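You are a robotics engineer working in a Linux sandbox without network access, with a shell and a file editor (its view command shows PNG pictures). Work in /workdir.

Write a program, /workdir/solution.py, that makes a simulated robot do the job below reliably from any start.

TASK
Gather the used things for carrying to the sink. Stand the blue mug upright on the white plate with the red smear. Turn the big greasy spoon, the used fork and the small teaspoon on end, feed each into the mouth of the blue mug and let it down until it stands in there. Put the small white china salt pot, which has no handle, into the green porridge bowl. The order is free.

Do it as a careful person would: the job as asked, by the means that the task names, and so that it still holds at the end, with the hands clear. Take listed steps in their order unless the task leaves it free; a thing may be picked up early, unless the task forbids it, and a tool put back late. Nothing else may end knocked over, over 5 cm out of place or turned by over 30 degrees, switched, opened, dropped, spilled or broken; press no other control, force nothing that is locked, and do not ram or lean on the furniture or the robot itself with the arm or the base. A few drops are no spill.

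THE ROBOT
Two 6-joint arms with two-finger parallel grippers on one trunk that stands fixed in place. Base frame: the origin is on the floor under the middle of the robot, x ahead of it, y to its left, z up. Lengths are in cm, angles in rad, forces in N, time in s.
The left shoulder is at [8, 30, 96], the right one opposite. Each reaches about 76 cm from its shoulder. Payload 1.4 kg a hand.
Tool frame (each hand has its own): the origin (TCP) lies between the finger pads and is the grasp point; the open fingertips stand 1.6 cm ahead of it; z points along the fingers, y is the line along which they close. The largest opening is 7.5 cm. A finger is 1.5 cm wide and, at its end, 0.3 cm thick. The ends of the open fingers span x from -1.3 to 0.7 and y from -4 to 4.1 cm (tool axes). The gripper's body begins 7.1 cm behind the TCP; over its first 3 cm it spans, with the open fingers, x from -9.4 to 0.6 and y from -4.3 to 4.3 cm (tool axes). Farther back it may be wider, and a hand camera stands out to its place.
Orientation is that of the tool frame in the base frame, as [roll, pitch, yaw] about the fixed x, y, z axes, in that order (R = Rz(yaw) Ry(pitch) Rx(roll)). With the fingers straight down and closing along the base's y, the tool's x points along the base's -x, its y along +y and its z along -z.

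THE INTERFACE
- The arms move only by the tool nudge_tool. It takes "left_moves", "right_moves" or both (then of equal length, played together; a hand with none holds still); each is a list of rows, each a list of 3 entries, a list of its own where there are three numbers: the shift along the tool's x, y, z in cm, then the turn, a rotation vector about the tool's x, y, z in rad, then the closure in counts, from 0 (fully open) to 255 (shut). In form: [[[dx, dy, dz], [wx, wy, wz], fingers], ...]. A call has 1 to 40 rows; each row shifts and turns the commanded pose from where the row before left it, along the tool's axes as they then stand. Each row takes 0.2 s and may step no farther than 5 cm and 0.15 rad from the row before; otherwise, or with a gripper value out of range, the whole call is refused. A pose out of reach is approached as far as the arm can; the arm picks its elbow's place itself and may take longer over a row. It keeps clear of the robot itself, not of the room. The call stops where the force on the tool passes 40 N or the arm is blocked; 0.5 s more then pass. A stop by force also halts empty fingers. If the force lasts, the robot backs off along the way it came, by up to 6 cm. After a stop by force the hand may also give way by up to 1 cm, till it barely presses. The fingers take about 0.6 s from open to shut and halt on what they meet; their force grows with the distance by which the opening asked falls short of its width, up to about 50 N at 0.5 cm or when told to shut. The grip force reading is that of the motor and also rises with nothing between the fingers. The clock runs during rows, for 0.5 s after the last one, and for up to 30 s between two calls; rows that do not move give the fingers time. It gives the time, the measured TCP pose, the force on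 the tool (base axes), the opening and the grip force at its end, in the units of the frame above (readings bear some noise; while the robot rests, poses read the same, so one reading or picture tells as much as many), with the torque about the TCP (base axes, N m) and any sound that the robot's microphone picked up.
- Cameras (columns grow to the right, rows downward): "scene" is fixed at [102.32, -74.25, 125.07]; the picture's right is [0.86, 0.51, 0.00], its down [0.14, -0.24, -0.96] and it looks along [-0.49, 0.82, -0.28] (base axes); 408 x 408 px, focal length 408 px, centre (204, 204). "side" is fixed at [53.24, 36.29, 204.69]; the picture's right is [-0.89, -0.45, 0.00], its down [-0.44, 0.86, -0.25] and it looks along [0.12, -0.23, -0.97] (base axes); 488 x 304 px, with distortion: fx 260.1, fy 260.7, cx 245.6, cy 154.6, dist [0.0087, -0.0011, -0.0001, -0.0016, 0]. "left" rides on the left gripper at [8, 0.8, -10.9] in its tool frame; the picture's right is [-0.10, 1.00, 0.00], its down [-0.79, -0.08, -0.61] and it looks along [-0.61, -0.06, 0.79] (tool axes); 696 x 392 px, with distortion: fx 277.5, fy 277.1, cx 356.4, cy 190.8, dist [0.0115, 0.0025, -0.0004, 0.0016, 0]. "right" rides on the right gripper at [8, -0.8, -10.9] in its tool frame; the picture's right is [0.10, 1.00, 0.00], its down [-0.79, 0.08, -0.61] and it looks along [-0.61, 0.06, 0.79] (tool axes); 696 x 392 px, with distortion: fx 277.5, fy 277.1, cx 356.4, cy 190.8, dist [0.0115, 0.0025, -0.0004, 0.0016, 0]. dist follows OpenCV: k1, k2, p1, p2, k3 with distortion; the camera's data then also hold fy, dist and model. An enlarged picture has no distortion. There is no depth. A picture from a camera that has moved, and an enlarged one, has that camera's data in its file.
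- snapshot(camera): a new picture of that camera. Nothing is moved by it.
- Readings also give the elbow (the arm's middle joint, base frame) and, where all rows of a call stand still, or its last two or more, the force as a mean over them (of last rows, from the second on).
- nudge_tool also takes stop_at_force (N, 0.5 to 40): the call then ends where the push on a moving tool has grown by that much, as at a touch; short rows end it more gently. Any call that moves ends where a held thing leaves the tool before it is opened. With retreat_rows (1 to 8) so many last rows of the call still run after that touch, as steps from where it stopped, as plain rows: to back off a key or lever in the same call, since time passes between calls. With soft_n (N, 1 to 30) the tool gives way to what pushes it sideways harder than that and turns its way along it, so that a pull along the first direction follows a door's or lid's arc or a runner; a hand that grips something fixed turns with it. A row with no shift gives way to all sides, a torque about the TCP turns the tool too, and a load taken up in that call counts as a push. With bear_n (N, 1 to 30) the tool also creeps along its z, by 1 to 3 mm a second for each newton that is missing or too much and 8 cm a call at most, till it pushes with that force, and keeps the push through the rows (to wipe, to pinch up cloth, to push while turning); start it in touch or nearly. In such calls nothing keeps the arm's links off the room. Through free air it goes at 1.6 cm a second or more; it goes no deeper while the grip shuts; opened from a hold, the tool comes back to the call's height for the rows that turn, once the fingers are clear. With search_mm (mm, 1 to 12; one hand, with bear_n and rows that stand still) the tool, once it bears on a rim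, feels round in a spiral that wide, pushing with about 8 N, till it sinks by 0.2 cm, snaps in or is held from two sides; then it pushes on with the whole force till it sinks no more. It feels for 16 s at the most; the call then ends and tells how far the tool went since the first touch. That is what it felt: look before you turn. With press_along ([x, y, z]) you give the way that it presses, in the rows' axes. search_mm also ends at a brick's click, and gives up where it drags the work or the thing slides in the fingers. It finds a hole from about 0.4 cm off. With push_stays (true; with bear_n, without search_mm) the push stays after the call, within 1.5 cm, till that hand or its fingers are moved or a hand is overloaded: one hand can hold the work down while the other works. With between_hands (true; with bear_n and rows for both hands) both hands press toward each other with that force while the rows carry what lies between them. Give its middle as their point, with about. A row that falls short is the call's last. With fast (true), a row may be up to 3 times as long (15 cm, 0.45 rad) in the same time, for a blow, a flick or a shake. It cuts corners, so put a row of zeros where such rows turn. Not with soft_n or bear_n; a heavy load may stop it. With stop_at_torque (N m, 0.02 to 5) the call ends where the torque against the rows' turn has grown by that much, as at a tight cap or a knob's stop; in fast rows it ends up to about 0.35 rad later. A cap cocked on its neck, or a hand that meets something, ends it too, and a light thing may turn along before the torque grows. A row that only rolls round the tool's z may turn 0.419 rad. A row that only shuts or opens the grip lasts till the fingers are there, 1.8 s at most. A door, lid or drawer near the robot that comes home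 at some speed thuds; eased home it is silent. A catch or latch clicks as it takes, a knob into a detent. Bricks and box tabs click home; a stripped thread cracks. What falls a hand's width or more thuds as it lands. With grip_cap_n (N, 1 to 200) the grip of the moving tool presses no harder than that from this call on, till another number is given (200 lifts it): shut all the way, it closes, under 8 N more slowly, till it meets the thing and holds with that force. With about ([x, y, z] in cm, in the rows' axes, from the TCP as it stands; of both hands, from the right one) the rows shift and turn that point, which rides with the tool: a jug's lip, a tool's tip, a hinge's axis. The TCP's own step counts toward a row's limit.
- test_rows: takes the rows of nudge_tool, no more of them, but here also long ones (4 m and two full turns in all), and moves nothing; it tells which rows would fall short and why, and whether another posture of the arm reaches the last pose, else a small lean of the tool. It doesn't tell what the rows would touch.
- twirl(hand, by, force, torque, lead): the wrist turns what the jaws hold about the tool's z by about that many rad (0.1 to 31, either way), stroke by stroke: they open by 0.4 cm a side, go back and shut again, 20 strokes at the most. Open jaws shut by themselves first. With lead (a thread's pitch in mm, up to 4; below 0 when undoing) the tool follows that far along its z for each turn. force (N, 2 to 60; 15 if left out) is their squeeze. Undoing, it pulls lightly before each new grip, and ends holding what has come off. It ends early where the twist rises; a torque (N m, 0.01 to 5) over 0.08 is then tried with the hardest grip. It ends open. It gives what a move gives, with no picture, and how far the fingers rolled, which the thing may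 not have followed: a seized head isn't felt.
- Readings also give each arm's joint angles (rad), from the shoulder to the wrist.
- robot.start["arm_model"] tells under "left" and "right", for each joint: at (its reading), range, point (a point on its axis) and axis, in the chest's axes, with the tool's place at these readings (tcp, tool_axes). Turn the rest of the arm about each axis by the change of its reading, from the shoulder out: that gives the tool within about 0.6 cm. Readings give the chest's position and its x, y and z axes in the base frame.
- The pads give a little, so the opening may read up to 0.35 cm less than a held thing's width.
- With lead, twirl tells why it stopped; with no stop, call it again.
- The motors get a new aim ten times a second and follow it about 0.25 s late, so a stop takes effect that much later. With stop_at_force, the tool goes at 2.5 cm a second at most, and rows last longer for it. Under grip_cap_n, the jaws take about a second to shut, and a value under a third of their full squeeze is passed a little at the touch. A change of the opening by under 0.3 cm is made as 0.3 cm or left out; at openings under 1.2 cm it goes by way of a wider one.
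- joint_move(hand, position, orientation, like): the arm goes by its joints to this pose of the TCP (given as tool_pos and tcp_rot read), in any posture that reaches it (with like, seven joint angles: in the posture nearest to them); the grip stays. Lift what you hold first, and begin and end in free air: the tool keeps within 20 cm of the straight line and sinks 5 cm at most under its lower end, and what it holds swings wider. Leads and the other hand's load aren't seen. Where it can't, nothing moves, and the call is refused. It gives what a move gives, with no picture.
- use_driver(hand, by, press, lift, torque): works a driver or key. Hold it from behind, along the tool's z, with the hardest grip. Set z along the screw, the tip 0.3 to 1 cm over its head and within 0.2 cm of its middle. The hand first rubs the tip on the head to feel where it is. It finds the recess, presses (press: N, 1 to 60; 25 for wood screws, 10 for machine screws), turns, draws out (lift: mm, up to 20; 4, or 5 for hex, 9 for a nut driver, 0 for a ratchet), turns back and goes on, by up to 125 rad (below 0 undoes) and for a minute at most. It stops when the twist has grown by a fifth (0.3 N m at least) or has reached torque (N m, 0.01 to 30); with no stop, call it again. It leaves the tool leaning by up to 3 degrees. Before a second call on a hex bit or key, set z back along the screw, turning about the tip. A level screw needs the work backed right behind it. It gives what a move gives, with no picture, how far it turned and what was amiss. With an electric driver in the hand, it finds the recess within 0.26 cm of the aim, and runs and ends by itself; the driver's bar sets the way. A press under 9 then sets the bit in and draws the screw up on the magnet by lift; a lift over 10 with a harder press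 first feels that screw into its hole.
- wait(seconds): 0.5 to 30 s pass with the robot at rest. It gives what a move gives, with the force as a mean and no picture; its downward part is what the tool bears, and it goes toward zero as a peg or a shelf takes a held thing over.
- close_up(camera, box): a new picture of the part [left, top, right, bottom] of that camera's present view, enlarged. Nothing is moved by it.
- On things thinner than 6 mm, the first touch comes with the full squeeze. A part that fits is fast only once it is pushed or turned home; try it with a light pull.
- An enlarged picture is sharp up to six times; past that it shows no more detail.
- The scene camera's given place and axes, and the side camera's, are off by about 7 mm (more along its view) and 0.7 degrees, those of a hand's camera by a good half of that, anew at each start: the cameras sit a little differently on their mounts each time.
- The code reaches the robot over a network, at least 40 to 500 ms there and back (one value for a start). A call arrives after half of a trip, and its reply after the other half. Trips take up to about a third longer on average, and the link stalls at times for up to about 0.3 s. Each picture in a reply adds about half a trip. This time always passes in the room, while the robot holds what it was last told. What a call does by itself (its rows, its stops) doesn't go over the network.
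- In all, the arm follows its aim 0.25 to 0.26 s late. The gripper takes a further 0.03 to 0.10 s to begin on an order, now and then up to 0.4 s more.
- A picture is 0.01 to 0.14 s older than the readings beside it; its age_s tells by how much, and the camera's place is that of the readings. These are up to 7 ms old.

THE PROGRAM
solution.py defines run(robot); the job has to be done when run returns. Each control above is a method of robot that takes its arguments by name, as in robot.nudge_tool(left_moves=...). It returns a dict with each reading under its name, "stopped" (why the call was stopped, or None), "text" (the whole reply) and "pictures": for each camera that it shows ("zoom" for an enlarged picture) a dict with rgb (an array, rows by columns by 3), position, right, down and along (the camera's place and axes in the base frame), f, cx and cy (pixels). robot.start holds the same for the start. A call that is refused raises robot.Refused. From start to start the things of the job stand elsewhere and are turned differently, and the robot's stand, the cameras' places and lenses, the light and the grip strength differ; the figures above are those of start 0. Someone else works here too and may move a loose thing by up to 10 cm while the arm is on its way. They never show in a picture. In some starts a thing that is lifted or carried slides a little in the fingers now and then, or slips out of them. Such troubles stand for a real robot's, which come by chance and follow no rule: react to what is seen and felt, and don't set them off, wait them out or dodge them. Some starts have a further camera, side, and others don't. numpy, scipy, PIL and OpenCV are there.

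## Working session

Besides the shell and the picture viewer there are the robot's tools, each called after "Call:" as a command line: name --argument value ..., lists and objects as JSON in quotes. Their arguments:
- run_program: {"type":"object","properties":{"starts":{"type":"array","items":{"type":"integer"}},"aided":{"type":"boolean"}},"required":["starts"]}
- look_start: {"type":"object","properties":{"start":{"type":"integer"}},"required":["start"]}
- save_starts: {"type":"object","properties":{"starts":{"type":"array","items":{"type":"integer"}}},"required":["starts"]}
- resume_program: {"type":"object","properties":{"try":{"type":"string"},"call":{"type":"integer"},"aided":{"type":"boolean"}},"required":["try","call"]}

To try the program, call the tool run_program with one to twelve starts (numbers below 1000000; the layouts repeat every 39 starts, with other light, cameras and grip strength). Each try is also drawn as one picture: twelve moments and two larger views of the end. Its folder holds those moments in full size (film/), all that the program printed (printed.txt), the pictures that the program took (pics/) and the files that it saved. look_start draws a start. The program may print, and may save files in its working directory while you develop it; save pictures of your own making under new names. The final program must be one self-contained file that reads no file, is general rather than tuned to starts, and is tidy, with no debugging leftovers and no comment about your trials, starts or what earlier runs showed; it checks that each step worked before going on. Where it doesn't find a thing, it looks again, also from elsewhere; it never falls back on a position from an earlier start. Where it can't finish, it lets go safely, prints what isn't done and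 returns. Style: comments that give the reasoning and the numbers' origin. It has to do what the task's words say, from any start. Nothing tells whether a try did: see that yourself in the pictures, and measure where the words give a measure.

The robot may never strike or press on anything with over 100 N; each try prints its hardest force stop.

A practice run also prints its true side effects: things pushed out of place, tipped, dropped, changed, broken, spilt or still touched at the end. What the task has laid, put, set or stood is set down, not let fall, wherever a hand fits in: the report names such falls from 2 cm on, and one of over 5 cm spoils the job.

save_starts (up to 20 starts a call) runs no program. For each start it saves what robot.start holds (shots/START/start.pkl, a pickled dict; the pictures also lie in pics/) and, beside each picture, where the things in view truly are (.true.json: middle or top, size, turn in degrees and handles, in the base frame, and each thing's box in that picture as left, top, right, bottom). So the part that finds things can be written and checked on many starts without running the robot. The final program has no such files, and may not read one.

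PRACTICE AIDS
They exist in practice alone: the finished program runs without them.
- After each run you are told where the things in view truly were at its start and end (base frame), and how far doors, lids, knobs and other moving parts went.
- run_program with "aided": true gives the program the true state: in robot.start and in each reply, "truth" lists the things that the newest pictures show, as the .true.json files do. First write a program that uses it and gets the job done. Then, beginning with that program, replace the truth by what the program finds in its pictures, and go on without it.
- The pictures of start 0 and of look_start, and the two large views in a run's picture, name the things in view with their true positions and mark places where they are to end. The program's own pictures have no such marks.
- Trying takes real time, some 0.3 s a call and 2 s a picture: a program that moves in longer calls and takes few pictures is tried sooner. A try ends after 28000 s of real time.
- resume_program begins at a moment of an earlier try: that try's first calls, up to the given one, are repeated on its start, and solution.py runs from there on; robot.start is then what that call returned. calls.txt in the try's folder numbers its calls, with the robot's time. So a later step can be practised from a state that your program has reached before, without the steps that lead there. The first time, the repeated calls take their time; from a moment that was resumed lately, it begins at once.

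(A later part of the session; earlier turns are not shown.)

```bash
cd /workdir; cat parts/90_run.py
```

```text
# --------------------------------------------------------------------------------------------
# The job
# --------------------------------------------------------------------------------------------

TRIES = 9  # For each thing. Putting it down to take it anew counts as one.
SEARCHES = 3  # A thing that so many searches all over the worktop have missed is given up.


class Job(Planner):
    def is_home(self, thing):
        if thing in CUTLERY:
            return thing in self.in_mug
        known, home = self.known(), HOMES[thing]
        if thing not in known or home not in known or (thing is MUG and known[MUG].toppled):
            return False
        # Up to 3.3 cm from the middle, the mug is on the plate's flat and the pot in the bowl.
        return norm((thing.level_frame(known[thing]).p - known[home].p)[:2]) < 3.3

    def take_hold(self, arm, thing, hold, tool):
        """Closes in on a thing and shuts the jaws on it.

        It may have been moved meanwhile, so there is a look from a safe height, and a last one
        from 4 cm off.
        """
        planned = self.poses[thing]
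        way_out = hold.way_out(tool, planned)
        before = arm.ik(tool.shifted(way_out))[0]
        arm.open_to(hold.opening)
        rising = self.rising(arm, before)
        self.watch(arm, [rising[-1], before], planned(thing.hull))
        if len(rising) > 2:
            self.travel(arm, rising[-1])
            self.confirm(thing, self.glance(planned(thing.hull)))
        self.travel(arm, before)
        arm.settle(tool.shifted(way_out), 0.5)
        seen = self.confirm(thing, self.glance(planned(thing.hull), arm))
        if thing in VESSELS and not planned.toppled:
            tool = tool.shifted(seen.p - planned.p)
        else:
            moved = (seen if thing in VESSELS else self.poses[thing]) * planned.inv()
            tool = Pose((moved * tool).p, rot(2, moved.turn()[2]) @ tool.R)
        arm.settle(tool.shifted(way_out), 0.25)
        arm.hold, arm.grasp = hold, tool.inv() * seen
        self.missing.add(thing)  # From here on a mishap may shift it.
        if thing in VESSELS:
            arm.move(tool.shifted(0.4 * way_out), 0.3)  # A stretched arm first lags by up to 2 cm.
            arm.move(tool)
            arm.open_to(0)
        else:
            arm.move(tool.shifted(1.2 * UP))
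            arm.touch_down(2, 1.8, then=[1.8, 1.8, 1.8, 0, 0, 0, 0])
        if not arm.grips():
            raise Setback(f"the {thing.name} is not between the jaws")
        arm.load, arm.grasp, arm.taken_from = thing, arm.pose.inv() * seen, self.poses.pop(thing)
        self.missing.discard(thing)

    def pick_up(self, arm, thing, tool):
        self.take_hold(arm, thing, HOLDS[thing], tool)
        tool = arm.pose
        slide = self.plan_slide(arm, thing, tool * arm.grasp) if thing in CUTLERY else np.zeros(3)
        if slide.any():
            arm.move(tool.shifted(slide + 0.3 * UP), 0.3)
        arm.move(tool.shifted(slide + arm.hold.lift * UP), 0.4)  # The load makes the arm sag by over 1 cm.
        self.measure_load(arm, self.glance((arm.pose * arm.grasp)(thing.hull), arm))

    def draw_mug_nearer(self):
        arm, hold, tool, slide = self.plan_draw()
        self.take_hold(arm, MUG, hold, tool)
        raised = arm.pose.shifted(hold.lift * UP)  # Just enough to take its weight off the worktop.
        arm.move(raised, 0.4)
        arm.glide(raised.shifted(slide), 0.7)
        arm.touch_down(3, hold.lift + 0.5)
        self.release(arm, COUNTER)
        self.confirm(MUG, self.glance(self.poses[MUG](MUG.hull), arm))

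    def measure_load(self, arm, views):
        """Finds how the load sits in the jaws; it may have slid or turned in them."""
        thing, tool, fits = arm.load, arm.pose, []
        if not arm.grips():
            raise Setback(f"the {thing.name} is no longer between the jaws")
        frame, guesses = arm.hold.seats(thing, arm.grasp, arm.gap)
        for guess in guesses:
            for widen in (1, 2.5):
                for view in views:
                    view.locate()
                pose, score = track(thing, tool * guess, views, widen * np.array(arm.hold.slack), tool * frame)
                fits.append((score - 0.02 * (widen - 1), pose, [view.pose for view in views]))
                if score > CLEAR + 0.05:
                    break
        score, pose, places = max(fits, key=lambda fit: fit[0])
        for view, place in zip(views, places):
            view.pose = place
        if score > SURE:
            arm.grasp = tool.inv() * pose
        elif thing in CUTLERY:  # China cannot have moved far while the jaws' gap is right.
            raise Setback(f"the {thing.name} cannot be made out in the hand")

    def lower(self, arm, goal, feel, short):
        """Lowers the load, the last `feel` cm by touch. It may come to bear up to `short` too high."""
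        thing, above = arm.load, arm.pose
        arm.move(goal.shifted(feel * UP) * arm.grasp.inv(), 0.25)
        for force in (3, 4) if thing is MUG else (1, 2):  # The mug weighs about 3 N.
            arm.touch_down(force, feel)
            feel = (arm.pose * arm.grasp).p[2] - goal.p[2]
            if feel < 0.5:
                break
        if feel > short:  # It bears on something else, unless it has slid down in the jaws.
            self.measure_load(arm, self.glance(goal(thing.hull), arm))
            if (arm.pose * arm.grasp).p[2] - goal.p[2] > short:
                arm.glide(above)
                raise Setback(f"the {thing.name} does not go down far enough")

    def release(self, arm, height):
        """Lets go of the load, and notes it as standing there at a height."""
        thing, pose, arm.load = arm.load, arm.pose * arm.grasp, None
        self.poses[thing] = standing(pose.p, height, pose.yaw)
        self.missing.add(thing)
        arm.let_go()

    def lay_aside(self, arm):
        thing, goal = arm.load, self.plan_rest(arm)
        above = goal.shifted(4 * UP)
        self.watch(arm, [arm.ik(above * arm.grasp.inv())[0]], goal(thing.hull))
        self.carry(arm, above)
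        self.lower(arm, goal, 2.5, 2.5)
        self.release(arm, COUNTER)
        if goal.toppled:
            self.poses[thing] = goal
        self.confirm(thing, self.glance(goal(thing.hull), arm))

    def put_in(self, arm):
        """Takes the load over its home, measures both there, and lets it down."""
        thing, home = arm.load, HOMES[arm.load]
        cost, plan, goal, above = self.plan_homing(arm)
        for look in range(4):
            if cost > 1.4 * WORKABLE:  # With some grace, as each look changes the cost a little.
                return self.lay_aside(arm)
            if look and norm(above(thing.hull) - (arm.pose * arm.grasp)(thing.hull)).max() < 1.5:
                break
            scene = np.vstack([self.poses[home](home.hull), above(thing.hull)])
            if look == 0:
                self.watch(arm, [arm.ik(pose * arm.grasp.inv())[0] for pose in (goal, above)], scene)
            self.carry(arm, above)
            arm.settle(above * arm.grasp.inv(), 0.4)
            views = self.glance(scene, arm)
            self.measure_load(arm, views)
            self.confirm(home, views)
            cost, plan, goal, above = self.plan_homing(arm, plan)
        else:
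            raise Setback(f"the {thing.name} does not stay put in the hand")
        arm.settle(above * arm.grasp.inv(), 0.25)
        # A piece's head may come to bear on the heads of those that are in already.
        self.lower(arm, goal, *((2.0, 1.5) if thing in VESSELS else (7.0, 3.5)))
        self.release(arm, self.poses[home].p[2] + home.floor)
        self.rise(arm)
        after = self.glance(np.vstack([self.poses[home](home.hull), goal(thing.hull)]), arm)
        self.confirm(thing if thing in VESSELS else MUG, after)
        if thing in CUTLERY:
            still = ([view for view in group if view.source is not arm] for group in (after, views))
            self.find_in_mug(thing, goal.yaw + np.pi, *still)

    def bring(self, thing, misses):
        """One try at bringing a thing home, or at least nearer to that."""
        arm = next((arm for arm in self.arms if arm.load), None)
        if arm and misses >= 2:
            return self.lay_aside(arm)
        for each in (HOMES[thing], thing):
            if each in self.missing:
                self.seek(each)
        if self.is_home(thing):
            return
        if arm and thing in CUTLERY and not self.is_home(MUG):
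            return self.lay_aside(arm)
        if arm is None:
            grasp = self.plan_grasp(thing)
            if grasp is None and thing is MUG and not self.poses[MUG].toppled:
                return self.draw_mug_nearer()
            if grasp is None:
                self.missing.add(thing)  # It may have been seen wrongly.
                raise Setback(f"no hand gets at the {thing.name}")
            arm, tool = grasp
            self.pick_up(arm, thing, tool)
        self.put_in(arm)

    def recover(self):
        """After a setback: notes a load that has slipped out, and takes empty hands out of the way."""
        for arm in self.arms:
            if arm.load:
                arm.open_to(0)
                if not arm.grips() or arm.hold is not HOLDS[arm.load]:
                    self.release(arm, COUNTER)
            elif arm.hold:
                arm.let_go()
        for arm in self.arms:
            if not arm.load:
                self.withdraw(arm)

    def finish(self):
        """Empties the hands and takes them clear, then looks whether the china is still in place."""
        for arm in self.arms:
            if arm.load and not self.attempt(self.lay_aside, arm) and arm.load:
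                self.attempt(arm.touch_down, 2, 10)  # The last resort: down onto whatever is below.
                self.attempt(self.release, arm, COUNTER)
            self.attempt(self.withdraw, arm)
        for thing in (POT, MUG):
            if self.is_home(thing):
                views = self.glance(np.vstack([self.poses[each](each.hull) for each in (thing, HOMES[thing])]))
                self.attempt(self.confirm, thing, views)

    def attempt(self, step, *arguments):
        try:
            step(*arguments)
            return True
        except Setback as setback:
            print(f"Setback: {setback}.")
        try:
            self.recover()
        except Setback as setback:
            print(f"Setback: {setback}.")
        return False

    def work(self):
        tries, misses = dict.fromkeys(HOMES, TRIES), 0

        def to_do():
            # The mug is carried best while it is empty, so the cutlery waits for it.
            return [thing for thing, home in HOMES.items() if tries[thing] > 0 and not self.is_home(thing)
                    and max(self.fruitless[thing], self.fruitless[home]) < SEARCHES
                    and (home is not MUG or self.is_home(MUG))]

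        while to_do():
            thing = next((arm.load for arm in self.arms if arm.load), to_do()[0])
            tries[thing] -= 1
            misses = 0 if self.attempt(self.bring, thing, misses) else misses + 1
            if not any(arm.load for arm in self.arms):
                misses = 0
            if not to_do() or tries[thing] <= 0:
                self.finish()


def run(robot):
    job = Job(robot)
    if job.attempt(job.survey) or job.attempt(job.survey):
        job.work()
    for thing, home in HOMES.items():
        if not job.is_home(thing):
            print(f"Not done: the {thing.name} has not been put {'on' if home is PLATE else 'into'} the {home.name}.")
```

```bash
cd /workdir; cat parts/50_plan.py parts/60_world.py
```

```text
# --------------------------------------------------------------------------------------------
# Room to move
# --------------------------------------------------------------------------------------------

class Room:
    """What one arm has to keep clear of.

    That is the worktop up to `floor`, the known things, the robot, and everything outside
    the polygon `bounds`, where tall things may stand that have not been looked at.
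    """

    def __init__(self, bounds, things, balls, floor=COUNTER):
        self.walls = ConvexHull(bounds).equations
        self.things = [(thing, pose.inv()) for thing, pose in things.items()]
        self.balls, self.floor = balls, floor

    def clearance(self, balls, tips=0):
        """The least room around some balls. The first `tips` of them may touch the worktop."""
        centres = balls[..., :3]
        room = centres[..., 2] - self.floor
        room[..., :tips] = np.inf
        room = np.minimum(room, -(centres[..., :2] @ self.walls[:, :2].T + self.walls[:, 2]).max(-1)
                          + balls[..., 3])
        for thing, back in self.things:
            local = back(centres)
            near = norm(local) < thing.size + 12
            room[near] = np.minimum(room[near], thing.distance(local[near]))
        return (np.minimum(room, ball_distance(centres, self.balls)) - balls[..., 3]).min(-1)


def barrier(x):
    """A cost that is small for ample x, 1 at x = 1, and 8 where nothing is left."""
    return np.where(x > 0.25, 1 / np.maximum(x, 0.25), 8 - 16 * x)


def optimise(cost, size, guess=None):
    """Minimises a function on the unit cube: random points, then ever closer kin of the best.

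    A guess is kept if it is nearly as good, so that a plan does not change without need.
    """
    points = RANDOM.random((3000 * size, size))
    costs = cost(points)
    for width in np.geomspace(0.2, 0.02, max(6, size)):
        best = np.argsort(costs)[:40]
        changes = width * RANDOM.normal(size=(800, size)) * (RANDOM.random((800, size)) < 0.5)
        fresh = np.clip(points[RANDOM.choice(best, 800)] + changes, 0, 1)
        points, costs = np.vstack([points[best], fresh]), np.r_[costs[best], cost(fresh)]
    if guess is not None and cost(guess[None])[0] < costs.min() + 1:
        return cost(guess[None])[0], guess
    return costs.min(), points[costs.argmin()]


def find_path(start, goal, spread, room_at, margin=2.0):
    """A short polyline between two states along which all clearances stay above the margin.

    States are scaled so that a unit is about a centimetre. Random states near the straight
    line make a graph, and only the links of its shortest route are ever tested. Close to an
    end at which a clearance is less than the margin, that much is enough.
    """
    ends = np.array([start, goal])
    end_room = np.minimum(room_at(ends), margin) - 0.25

    def free(states):
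        needed = end_room + 0.15 * norm(states[:, None] - ends)[..., None]
        return (room_at(states) >= np.minimum(needed.min(1), margin)).all(1)

    if free(subdivide(ends, 1.0)).all():
        return ends
    for width in (0.4, 1.0, 2.0):
        share = np.clip(RANDOM.uniform(-0.3, 1.3, (700, 1)), 0, 1)
        nodes = start + share * (goal - start) + width * spread * RANDOM.normal(
            size=(700, len(start))) * RANDOM.uniform(0.2, 1, (700, 1))
        nodes = np.vstack([ends, nodes[free(nodes)][:70]])
        costs, tested = norm(nodes[:, None] - nodes) + 4, set()
        for _ in range(400):
            before = dijkstra(costs, indices=0, return_predecessors=True)[1]
            if before[1] < 0:
                break
            route = [1]
            while route[0] != 0:
                route.insert(0, before[route[0]])
            for i, j in zip(route, route[1:]):
                if (i, j) not in tested and not free(subdivide(nodes[[i, j]], 1.0)).all():
                    costs[i, j] = costs[j, i] = 0
                    break
                tested.add((i, j))
            else:
                return nodes[route]
    raise Setback("there is no free way")


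# --------------------------------------------------------------------------------------------
# The workplace: getting about in it, and looking around
# --------------------------------------------------------------------------------------------

# About how far the hand moves for a radian of each joint.
JOINT_LEVER = np.array([45.0, 45, 35, 24, 18, 12])
# Folded up over its base and turned outward, an arm is out of the way and out of the pictures.
PARKED = np.array([-0.6, -0.55, 1.75, 1.3, np.pi / 2, 0])
TALLEST = COUNTER + 9.5  # The mugs are the tallest things near the worktop's front.
SURE, CLEAR = 0.24, 0.37  # A thing that is there scores 0.3 to 0.7 on its outline, a chance fit 0.1 to 0.2.
HOMES = {POT: BOWL, MUG: PLATE, FORK: MUG, SPOON: MUG, TEASPOON: MUG}


class Workplace:
    def __init__(self, robot):
        self.link = Link(robot)
        self.arms = [Arm(self.link, name) for name in ("left", "right")]
        self.cameras = [FixedCamera(name, picture) for name, picture in robot.start["pictures"].items()
                        if name in ("scene", "side")]
        self.poses = {}  # Where each thing was last seen, unless it is in a hand or in the mug.
        self.missing = set(VESSELS + CUTLERY)  # Things that have to be searched for.
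        self.in_mug = {}  # The poses of cutlery that stands in the mug, relative to it.
        self.fruitless = dict.fromkeys(VESSELS + CUTLERY, 0)  # How often each was searched for in vain.
        self.extent = []  # Points around the places where things of the job were found.
        self.stone = self.worktop = None  # Spots of bare worktop, and the polygon around them.
        self.clutter = np.zeros((0, 3))  # Points of low things that are no part of the job.
        places = vec(*grid(np.arange(0.0, 95), np.arange(-105.0, 105)), COUNTER)
        self.places = places[self.reach(places) < 82]

    def partner(self, arm):
        return self.arms[arm is self.arms[0]]

    def reach(self, points):
        return np.minimum(*[norm((points - arm.base)[..., :2]) for arm in self.arms])

    def off_stone(self, points):
        """How far points lie outside the part of the worktop that has been seen."""
        return (points[..., :2] @ self.worktop[:, :2].T + self.worktop[:, 2]).max(-1)

    def ground(self, points):
        """The height of what lies under some points: the worktop, or the plate."""
        apart = norm((points - self.poses.get(PLATE, Pose()).p)[..., :2])
        return COUNTER + np.interp(apart, [6.5, PLATE.lip], [PLATE.floor, PLATE.height]) * (apart < PLATE.lip + 0.3)

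    # ---- moving

    def room(self, arm, without=None, floor=COUNTER, near=50, partner_at=None, berth=4):
        """The room for an arm: `near` around the arms' bases, and as far as the things of the job."""
        partner = self.partner(arm)
        bounds = [each.base + circle(near, 0, 16) for each in self.arms] + self.extent
        # The trunk: a mast between the shoulders, and the bench that they stand on.
        balls = [vec(-4, 0, np.arange(90, 150, 5), 6), vec(*grid([-2, 8], np.arange(-35, 36, 7)), 84, 8),
                 vec(*arm.base[:2], [92, 97], 6), vec(*self.clutter.T, 1.5)]
        # Balls miss the corners of the housings, so the other arm gets a wide berth.
        balls += [partner.balls(q, partner.gap) + [0, 0, 0, berth] for q in partner_at or [partner.joints]]
        if partner.load:
            balls.append(carry_balls(partner.pose * partner.grasp, partner.load.balls))
        if MUG in self.poses:
            for thing, pose in self.in_mug.items():
                handle = carry_balls(pose, thing.balls)
                balls.append(carry_balls(self.poses[MUG], handle[handle[:, 2] > MUG.height]))
        things = {thing: pose for thing, pose in self.poses.items() if thing is not without}
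        return Room(np.vstack(bounds)[:, :2], things, np.vstack(balls), floor)

    @staticmethod
    def hand_room(arm, room, q, gap, tips=0):
        """Clearance of an arm at some joint angles, from the room and from itself."""
        balls = arm.balls(q, gap)
        hand, upper_arm = balls[..., :-LINK_COUNT, None, :], balls[..., None, -3:, :]
        apart = norm((hand - upper_arm)[..., :3]) - (hand + upper_arm)[..., 3]
        return np.minimum(room.clearance(balls[..., :-3, :], tips), apart.min((-1, -2)))

    def sheaf_room(self, balls):
        """Clearance from the funnel over the mug in which handles may lean, as they roll about in it.

        They rise up to 17.5 cm over the mug's foot, at up to 35 degrees. A knock on one topples the mug.
        """
        if not self.in_mug or MUG not in self.poses:
            return np.full(balls.shape[:-2], 100.0)
        centres = self.poses[MUG].inv()(balls[..., :3])
        out, up = norm(centres[..., :2]), centres[..., 2]
        beside = np.minimum(0.82 * (out - MUG.radius) - 0.57 * (up - MUG.height), 20)
        return (np.maximum(np.maximum(beside, out - 9), up - 17.5) - balls[..., 3]).min(-1)

    def room_at(self, arm, room, q):
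        """Clearances of an arm: from the room, from the handles in the mug, and that of its load."""
        load = room.clearance(carry_balls(arm.fk(q) * arm.grasp, arm.load.balls)) if arm.load else 100
        return vec(self.hand_room(arm, room, q, arm.gap), self.sheaf_room(arm.balls(q, arm.gap)), load)

    def travel(self, arm, goal, room=None):
        """Goes to some joint angles, around whatever is in the way."""
        room = room or self.room(arm)

        def room_at(states):
            q = states / JOINT_LEVER
            limit = np.minimum(q - JOINT_LOW, JOINT_HIGH - q).min(-1)
            return np.c_[self.room_at(arm, room, q), 4 + 100 * limit]

        path = find_path(arm.joints * JOINT_LEVER, goal * JOINT_LEVER, np.full(6, 14.0), room_at)
        arm.follow(path[1:] / JOINT_LEVER)

    def carry(self, arm, goal):
        """Takes the load to a pose. China that is upright goes by a way on which it stays so."""
        room, start = self.room(arm), arm.pose * arm.grasp
        if arm.load in CUTLERY or start.toppled:
            return self.travel(arm, arm.ik(goal * arm.grasp.inv())[0])

        def solve(states):  # The load's place, and its turn at a lever of 15 cm.
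            turned = Pose(states[:, :3], Rotation.from_rotvec(states[:, 3:] / 15).as_matrix() @ start.R)
            return arm.ik(turned * arm.grasp.inv())

        def room_at(states):
            q, margin = solve(states)
            return np.c_[self.room_at(arm, room, q), 3 + 100 * margin]

        path = find_path(np.r_[start.p, 0, 0, 0], np.r_[goal.p, 15 * (goal * start.inv()).turn()],
                         np.array([10, 10, 5, 0, 0, 4]), room_at, 3.0)  # A load sags as the arm stretches.
        arm.follow(solve(subdivide(path, 0.5))[0], 2.5)

    def rising(self, arm, q):
        """The way on which the shoulder raises the hand till it is above all things. It never lacks reach."""
        way = q - np.linspace(0, 0.5, 26)[:, None] * [0, 1, 0, 0, 0, 0]
        hand = arm.balls(way, arm.gap)[:, :-LINK_COUNT]
        clear = ((hand[..., 2] - hand[..., 3]).min(1) > TALLEST + 1) & (self.sheaf_room(hand) > 2)
        return way[:1 + np.append(clear, True).argmax()]

    def rise(self, arm):
        way = self.rising(arm, arm.joints)
        if len(way) > 1:
            arm.follow(way, 2.0)

    def withdraw(self, arm):
        self.rise(arm)
        self.park(arm)

    def park(self, arm):
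        if np.abs(arm.joints - PARKED).max() > 0.05:
            self.travel(arm, PARKED, self.room(arm, floor=TALLEST, near=54))

    # ---- looking

    def take(self, source, box=None):
        """A new view, enlarged if a box is given, with the robot masked out of it."""
        if box is None:
            picture = self.link.call("snapshot", camera=source.name)["pictures"][source.name]
        else:
            picture = self.link.call("close_up", camera=source.name, box=box)["pictures"]["zoom"]
        view = View(source, picture)
        view.vessels = {thing: pose for thing, pose in self.poses.items()
                        if thing in VESSELS and thing not in self.missing}
        view.vessels.update({arm.load: arm.pose * arm.grasp for arm in self.arms if arm.load in VESSELS})
        for arm in self.arms:
            if arm is not source:
                view.hide_balls(arm.balls(arm.joints, arm.gap))
                continue
            for side in (1, -1):
                finger = np.array([[0.6, 0, 1.9], [-1.3, 0, 1.9], [0.6, 0.5, 1.9], [1.3, 2.5, -4.0],
                                   [1.3, 2.5, -6.2], [-6, 0, -4], [-9, 0, -6], [-9, 2, -6]])
                view.hide_hull(arm.pose((finger + [0, arm.gap / 2, 0]) * [1, side, 1]), 8)
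            view.hide_hull(arm.pose(vec(*grid([0.9, -9], [-4.8, 4.8], [-5.3, -8.5]))), 8)
        return view

    def zoom(self, source, points):
        """An enlarged view of some points, at 20 pixels to the cm or less; None if none show."""
        view = source.preview()
        uv, size = view.project(points), np.array(view.rgb.shape[1::-1])
        inside = ((uv > 0) & (uv < size)).all(1)
        if inside.mean() < 0.15:
            return None
        low, high = uv[inside].min(0) - 3, uv[inside].max(0) + 3
        share = max(((high - low) / size).max(), view.scale(points[inside].mean(0)) / 20, 1 / 6)
        if share > 0.8:
            return self.take(source)
        middle = np.clip((low + high) / 2, share * size / 2, size - share * size / 2)
        return self.take(source, np.r_[middle - share * size / 2, middle + share * size / 2].round().astype(int).tolist())

    def glance(self, points, worker=None):
        """Views of some points and 3 cm around them, from all cameras as they stand."""
        around = np.vstack([points + way for way in circle(3.0, 0, 4)])
        views = [view for source in self.cameras + self.arms if (view := self.zoom(source, around))]
        for view in views:
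            if view.source is worker:  # It is fixed to the jaws, whatever errors the arm has.
                view.doubt = 0.15
        return views

    def tiles(self, camera, area):
        """Up to six enlarged views that cover an area of the worktop at 9 pixels to the cm."""
        view, views = camera.preview(), []
        size = np.array(view.rgb.shape[1::-1])
        area = area[view.sees(area)]
        uv, left = view.project(area), np.ones(len(area), bool)
        halves = size / 2 / np.clip(9 / view.scale(area), 1, 6)[:, None]
        middles = np.clip(uv, halves, size - halves)
        covers = (np.abs(uv - middles[:, None]) < 0.96 * halves[:, None]).all(-1)
        while len(views) < 6 and left.sum() > 0.04 * len(area):
            k = (covers & left).sum(1).argmax()
            left &= ~covers[k]
            box = np.r_[middles[k] - halves[k], middles[k] + halves[k]]
            views.append(self.take(camera, box.round().astype(int).tolist()))
        return views

    def viewpoints(self, arm, room, points, steepest, farthest):
        """Random postures that are clear, and how well the hand's camera sees each point from each."""

        def covers(eyes, points):
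            local = eyes.inv()(points)
            across, down = np.moveaxis(local[..., :2] / np.maximum(local[..., 2:], 1e-3), -1, 0)
            # The picture is free above the fingertips, and lower down to the sides of the hand.
            free = (np.abs(across) < 1.1) & (down > -0.62) & (down < np.maximum(np.abs(across) - 0.5, -0.2))
            steep = (eyes.p[:, 2:] - points[:, 2]) / norm(local)
            return free * (norm(local) < farthest) * np.clip((steep - steepest) / 0.15 + 0.5, 0, 1)

        q = RANDOM.uniform([-1.3, -0.7, 0.5, -0.2, 0.7, -2.0], [1.3, 1.1, 2.4, 1.48, 2.45, 2.0], (60000, 6))
        tools = arm.fk(q)
        above = (tools.p[:, 2] > room.floor + 3) & (tools.p[:, 2] < 130)
        q, eyes = q[above], tools[above] * arm.mount
        promise = covers(eyes, RANDOM.choice(points, 24)).mean(1) * RANDOM.uniform(0.3, 1, len(q))
        q = np.vstack([arm.joints, q[np.argsort(-promise)[:1500]]])
        q = q[self.room_at(arm, room, q).min(1) > 3]
        return q, covers(arm.fk(q) * arm.mount, points)

    def sweep(self, arm, area, unseen, least, most):
        """Views of an area from one hand, each the one that shows most that is still unseen."""
        room = self.room(arm, floor=TALLEST + 1.5, near=54)
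        q, covers = self.viewpoints(arm, room, area, 0.65, 45)
        chosen, views = [], []
        while len(chosen) < min(most, len(q)):
            gains = covers @ (unseen + 0.05)
            # Unlike postures are what tells one joint's error from another's.
            for k in chosen:
                gains *= np.minimum(norm((q - q[k])[:, 3:]), 1.0)
            new = (covers[gains.argmax()] * unseen).mean()
            if gains.max() == 0 or (len(chosen) >= least and new < 0.025):
                break
            chosen.append(gains.argmax())
            unseen *= 1 - 0.8 * covers[chosen[-1]]
        while chosen:
            k = min(chosen, key=lambda k: norm((q[k] - arm.joints) * JOINT_LEVER))
            chosen.remove(k)
            self.travel(arm, q[k], room)
            views.append(self.take(arm))
        self.park(arm)
        return views

    def watch(self, worker, postures, points):
        """Aims the idle hand's camera at some points, keeping clear of where the worker will go."""
        arm = self.partner(worker)
        postures = [(1 - share) * worker.joints + share * postures[0] for share in (0, 0.3, 0.6)] + postures
        q, covers = self.viewpoints(arm, self.room(arm, floor=TALLEST + 3, partner_at=postures), points, 0.15, 70)
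        if len(q) == 0:
            return self.travel(arm, PARKED)
        eyes = (arm.fk(q) * arm.mount).p
        # Lines of sight to a few of the points, all but their ends, have to be free.
        aims = points[np.linspace(0, len(points) - 1, 5).astype(int)]
        lines = eyes[:, None, None] + np.linspace(0.3, 0.88, 10)[:, None] * (aims - eyes[:, None])[:, :, None]
        room = self.room(arm, near=90, partner_at=postures[-1:], berth=0)
        free = (room.clearance(np.pad(lines, [(0, 0)] * 3 + [(0, 1)])) > 0.5).mean(1)
        # A view at right angles to the scene camera's tells what that one cannot.
        ways = np.vstack([self.cameras[0].preview().pose.p, eyes]) - points.mean(0)
        ways /= norm(ways)[:, None]
        stretch = norm((arm.fk(q).p - arm.base)[:, :2])
        merit = (covers.mean(1) * free * (1.3 - 0.5 * (ways[1:] @ ways[0]) ** 2 + 0.3 * ways[1:, 2])
                 - np.maximum(stretch - 25, 0) / 80 - norm((q - arm.joints) * JOINT_LEVER) / 400)
        self.travel(arm, q[merit.argmax()])

    def fit_mount(self, arm, views):
        """Finds where the camera sits from the fingers, which stay put while the room blurs away."""
        mean = View(arm, self.link.robot.start["pictures"][arm.name])
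        mean.pose = arm.given_mount
        mean.fields = {0: np.mean([edge_field(view.rgb) for view in views], 0)}
        fits = [fit_outline(Fingers(), Pose(), [mean], [1.0, 1.0, 2.0, 0, 0, 0], Pose(R=mean.pose.R), 0.02)
                for _ in range(4)]
        arm.mount = max(fits, key=lambda fit: fit[1])[0].inv() * arm.given_mount

    def survey(self):
        """Lifts the hands, looks the worktop over, calibrates and finds the things."""
        for arm in self.arms:
            # The hands may begin beside the worktop and below it: first straight up.
            # They lean back on the way, as the wrist cannot point straight down up there.
            tool = arm.pose
            if tool.p[2] < TALLEST + 3:
                arm.glide(Pose(vec(*tool.p[:2], TALLEST + 4), tool.R @ rot(1, -0.3)), speed=3.5)
            self.park(arm)
        for camera in self.cameras:
            camera.overview = self.take(camera)
        # The plate lies amid the other things. Without it, all in reach is searched.
        plate, score = find_vessel(PLATE, [camera.overview for camera in self.cameras], self.places)
        area = self.places[(self.places[:, :2] % 3 == 0).all(1)]
        area = area[(self.reach(area) > 22) & (self.reach(area) < 76)]
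        if score > 0.05:
            area = area[norm(area - plate.p) < 50]
            area = area[(area - plate.p)[:, :2] @ plate.p[:2] > -25 * norm(plate.p[:2])]
        groups = [self.tiles(camera, area) for camera in self.cameras]
        unseen = (self.reach(area) < 62) * 1.0
        for arm in self.arms:
            views = self.sweep(arm, area, unseen, 6, 10)
            if views:
                self.fit_mount(arm, views)
            groups += [[view] for view in views]
        self.stone = calibrate([group for group in groups if group])
        self.worktop = ConvexHull(self.stone[:, :2]).equations
        views = sum(groups, [])
        self.clutter = find_clutter(views, self.places + 1.8 * UP)
        self.search(VESSELS + CUTLERY, views, plate.p, 200, fallen=False)

    def search(self, things, views, centre, radius, fallen):
        """Finds missing things in some views, within a radius of a point."""

        def allowed(points):
            return (self.off_stone(points) < 7) & (norm((points - centre)[..., :2]) < radius)

        def note(thing, pose, score):
            if score > (SURE if thing in VESSELS else CLEAR):
                self.poses[thing] = pose
                self.missing.discard(thing)
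                self.extent.append(pose.p + circle(20 if thing is PLATE else thing.size + 3, 0, 8))
                if thing in VESSELS:
                    self.clutter = self.clutter[norm(self.clutter - pose.p) > thing.size + 1]
                    for view in views:
                        view.vessels[thing] = pose

        for thing in [thing for thing in things if thing in VESSELS]:
            places = self.places[allowed(self.places)]
            for other, pose in self.known().items():
                apart = norm((places - pose.p)[:, :2])
                if other is HOMES.get(thing) or (fallen and other is PLATE and thing in HOMES):
                    places[apart < other.radius, 2] = pose.p[2] + other.floor
                elif other in VESSELS and HOMES.get(other) is not thing:
                    places = places[apart > other.radius + 2]
            if len(places):
                note(thing, *find_vessel(thing, views, places, fallen))
        pieces, cells = [thing for thing in things if thing in CUTLERY], allowed(MAP) & (self.reach(MAP) < 76)
        if pieces and cells.any():
            for thing, fit in find_cutlery(pieces, views, cells, self.known(), self.ground if fallen else None).items():
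                note(thing, *fit)

    def known(self):
        return {thing: pose for thing, pose in self.poses.items() if thing not in self.missing}

    def seek(self, thing):
        """Looks for a missing thing from new places: as far as it may have been moved, then all over."""
        free = [arm for arm in self.arms if not arm.load]
        for arm in free:
            self.withdraw(arm)
        for radius, most in ((12, 2), (24, 4), (200, 8))[0 if thing in self.poses else 2:]:
            centre = self.poses.get(thing, Pose()).p
            area = self.places[(self.places[:, :2] % 3 == 0).all(1)]
            area = area[(self.off_stone(area) < 7) & (norm((area - centre)[:, :2]) < radius + thing.size)]
            views, unseen = sum([self.tiles(camera, area) for camera in self.cameras], []), np.ones(len(area))
            for arm in free if len(area) else ():
                views += self.sweep(arm, area, unseen, 1, most)
            self.search([thing], views, centre, radius, fallen=True)
            if radius > 12 and thing in self.missing and thing in CUTLERY and MUG in self.known():
                mug = self.poses[MUG]
                if norm((centre - mug.p)[:2]) < 8:  # It left the hand over the mug, and lies nowhere around.
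                    views = [view for view in views if view.sees(mug(MUG.hull)).mean() > 0.8]
                    self.find_in_mug(thing, bearing(mug.p), views)
            if thing not in self.missing:
                return
        self.fruitless[thing] += 1
        raise Setback(f"the {thing.name} cannot be found")

    def find_in_mug(self, thing, way, views, before=()):
        """Notes a missing piece as being in the mug if a handle shows there that did not before.

        `way` is the bearing toward which it should lean.
        """
        mug, handle = self.poses[MUG], thing.edges[thing.edges[:, 0, 0] < thing.size - MUG.height]

        def loss(u):
            poses = mug * thing.stood(u, way - mug.yaw)
            now, then = (sum((view.support(handle, poses, 0.15) * view.sees(poses(handle[:, 0]))).mean(-1)
                             for view in group) for group in (views, before))
            return np.zeros(len(u)) + (then - now) / max(len(views), 1)

        cost, u = optimise(loss, 5)
        if -cost > (SURE + CLEAR) / 2:
            self.in_mug[thing] = thing.stood(u[None], way - mug.yaw)[0]
            self.missing.discard(thing)
            del self.poses[thing]

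    def confirm(self, thing, views):
        """Checks that a thing is still about where it was. Gives its pose as the working hand has it.

        Its height is left a little free, as the hand may be higher or lower than it is thought.
        """
        old = self.poses[thing]
        if thing in VESSELS:
            pose, score = track(thing, old, views, [1.5, 1.5, 0.4, 0, 0, 0.2 * old.toppled], thing.level_frame(old))
            pose = turn_to_handle(thing, pose, views)
        else:
            askew = old.tilt > 0.02
            pose, score = track(thing, old, views, [1, 1, 0.4, 0.15 * askew, 0.05 * askew, 0.08])
        if score < SURE:
            self.missing.add(thing)
            raise Setback(f"the {thing.name} is not where it was")
        self.poses[thing] = Pose(vec(*pose.p[:2], old.p[2]), pose.R)
        self.missing.discard(thing)
        return pose
```

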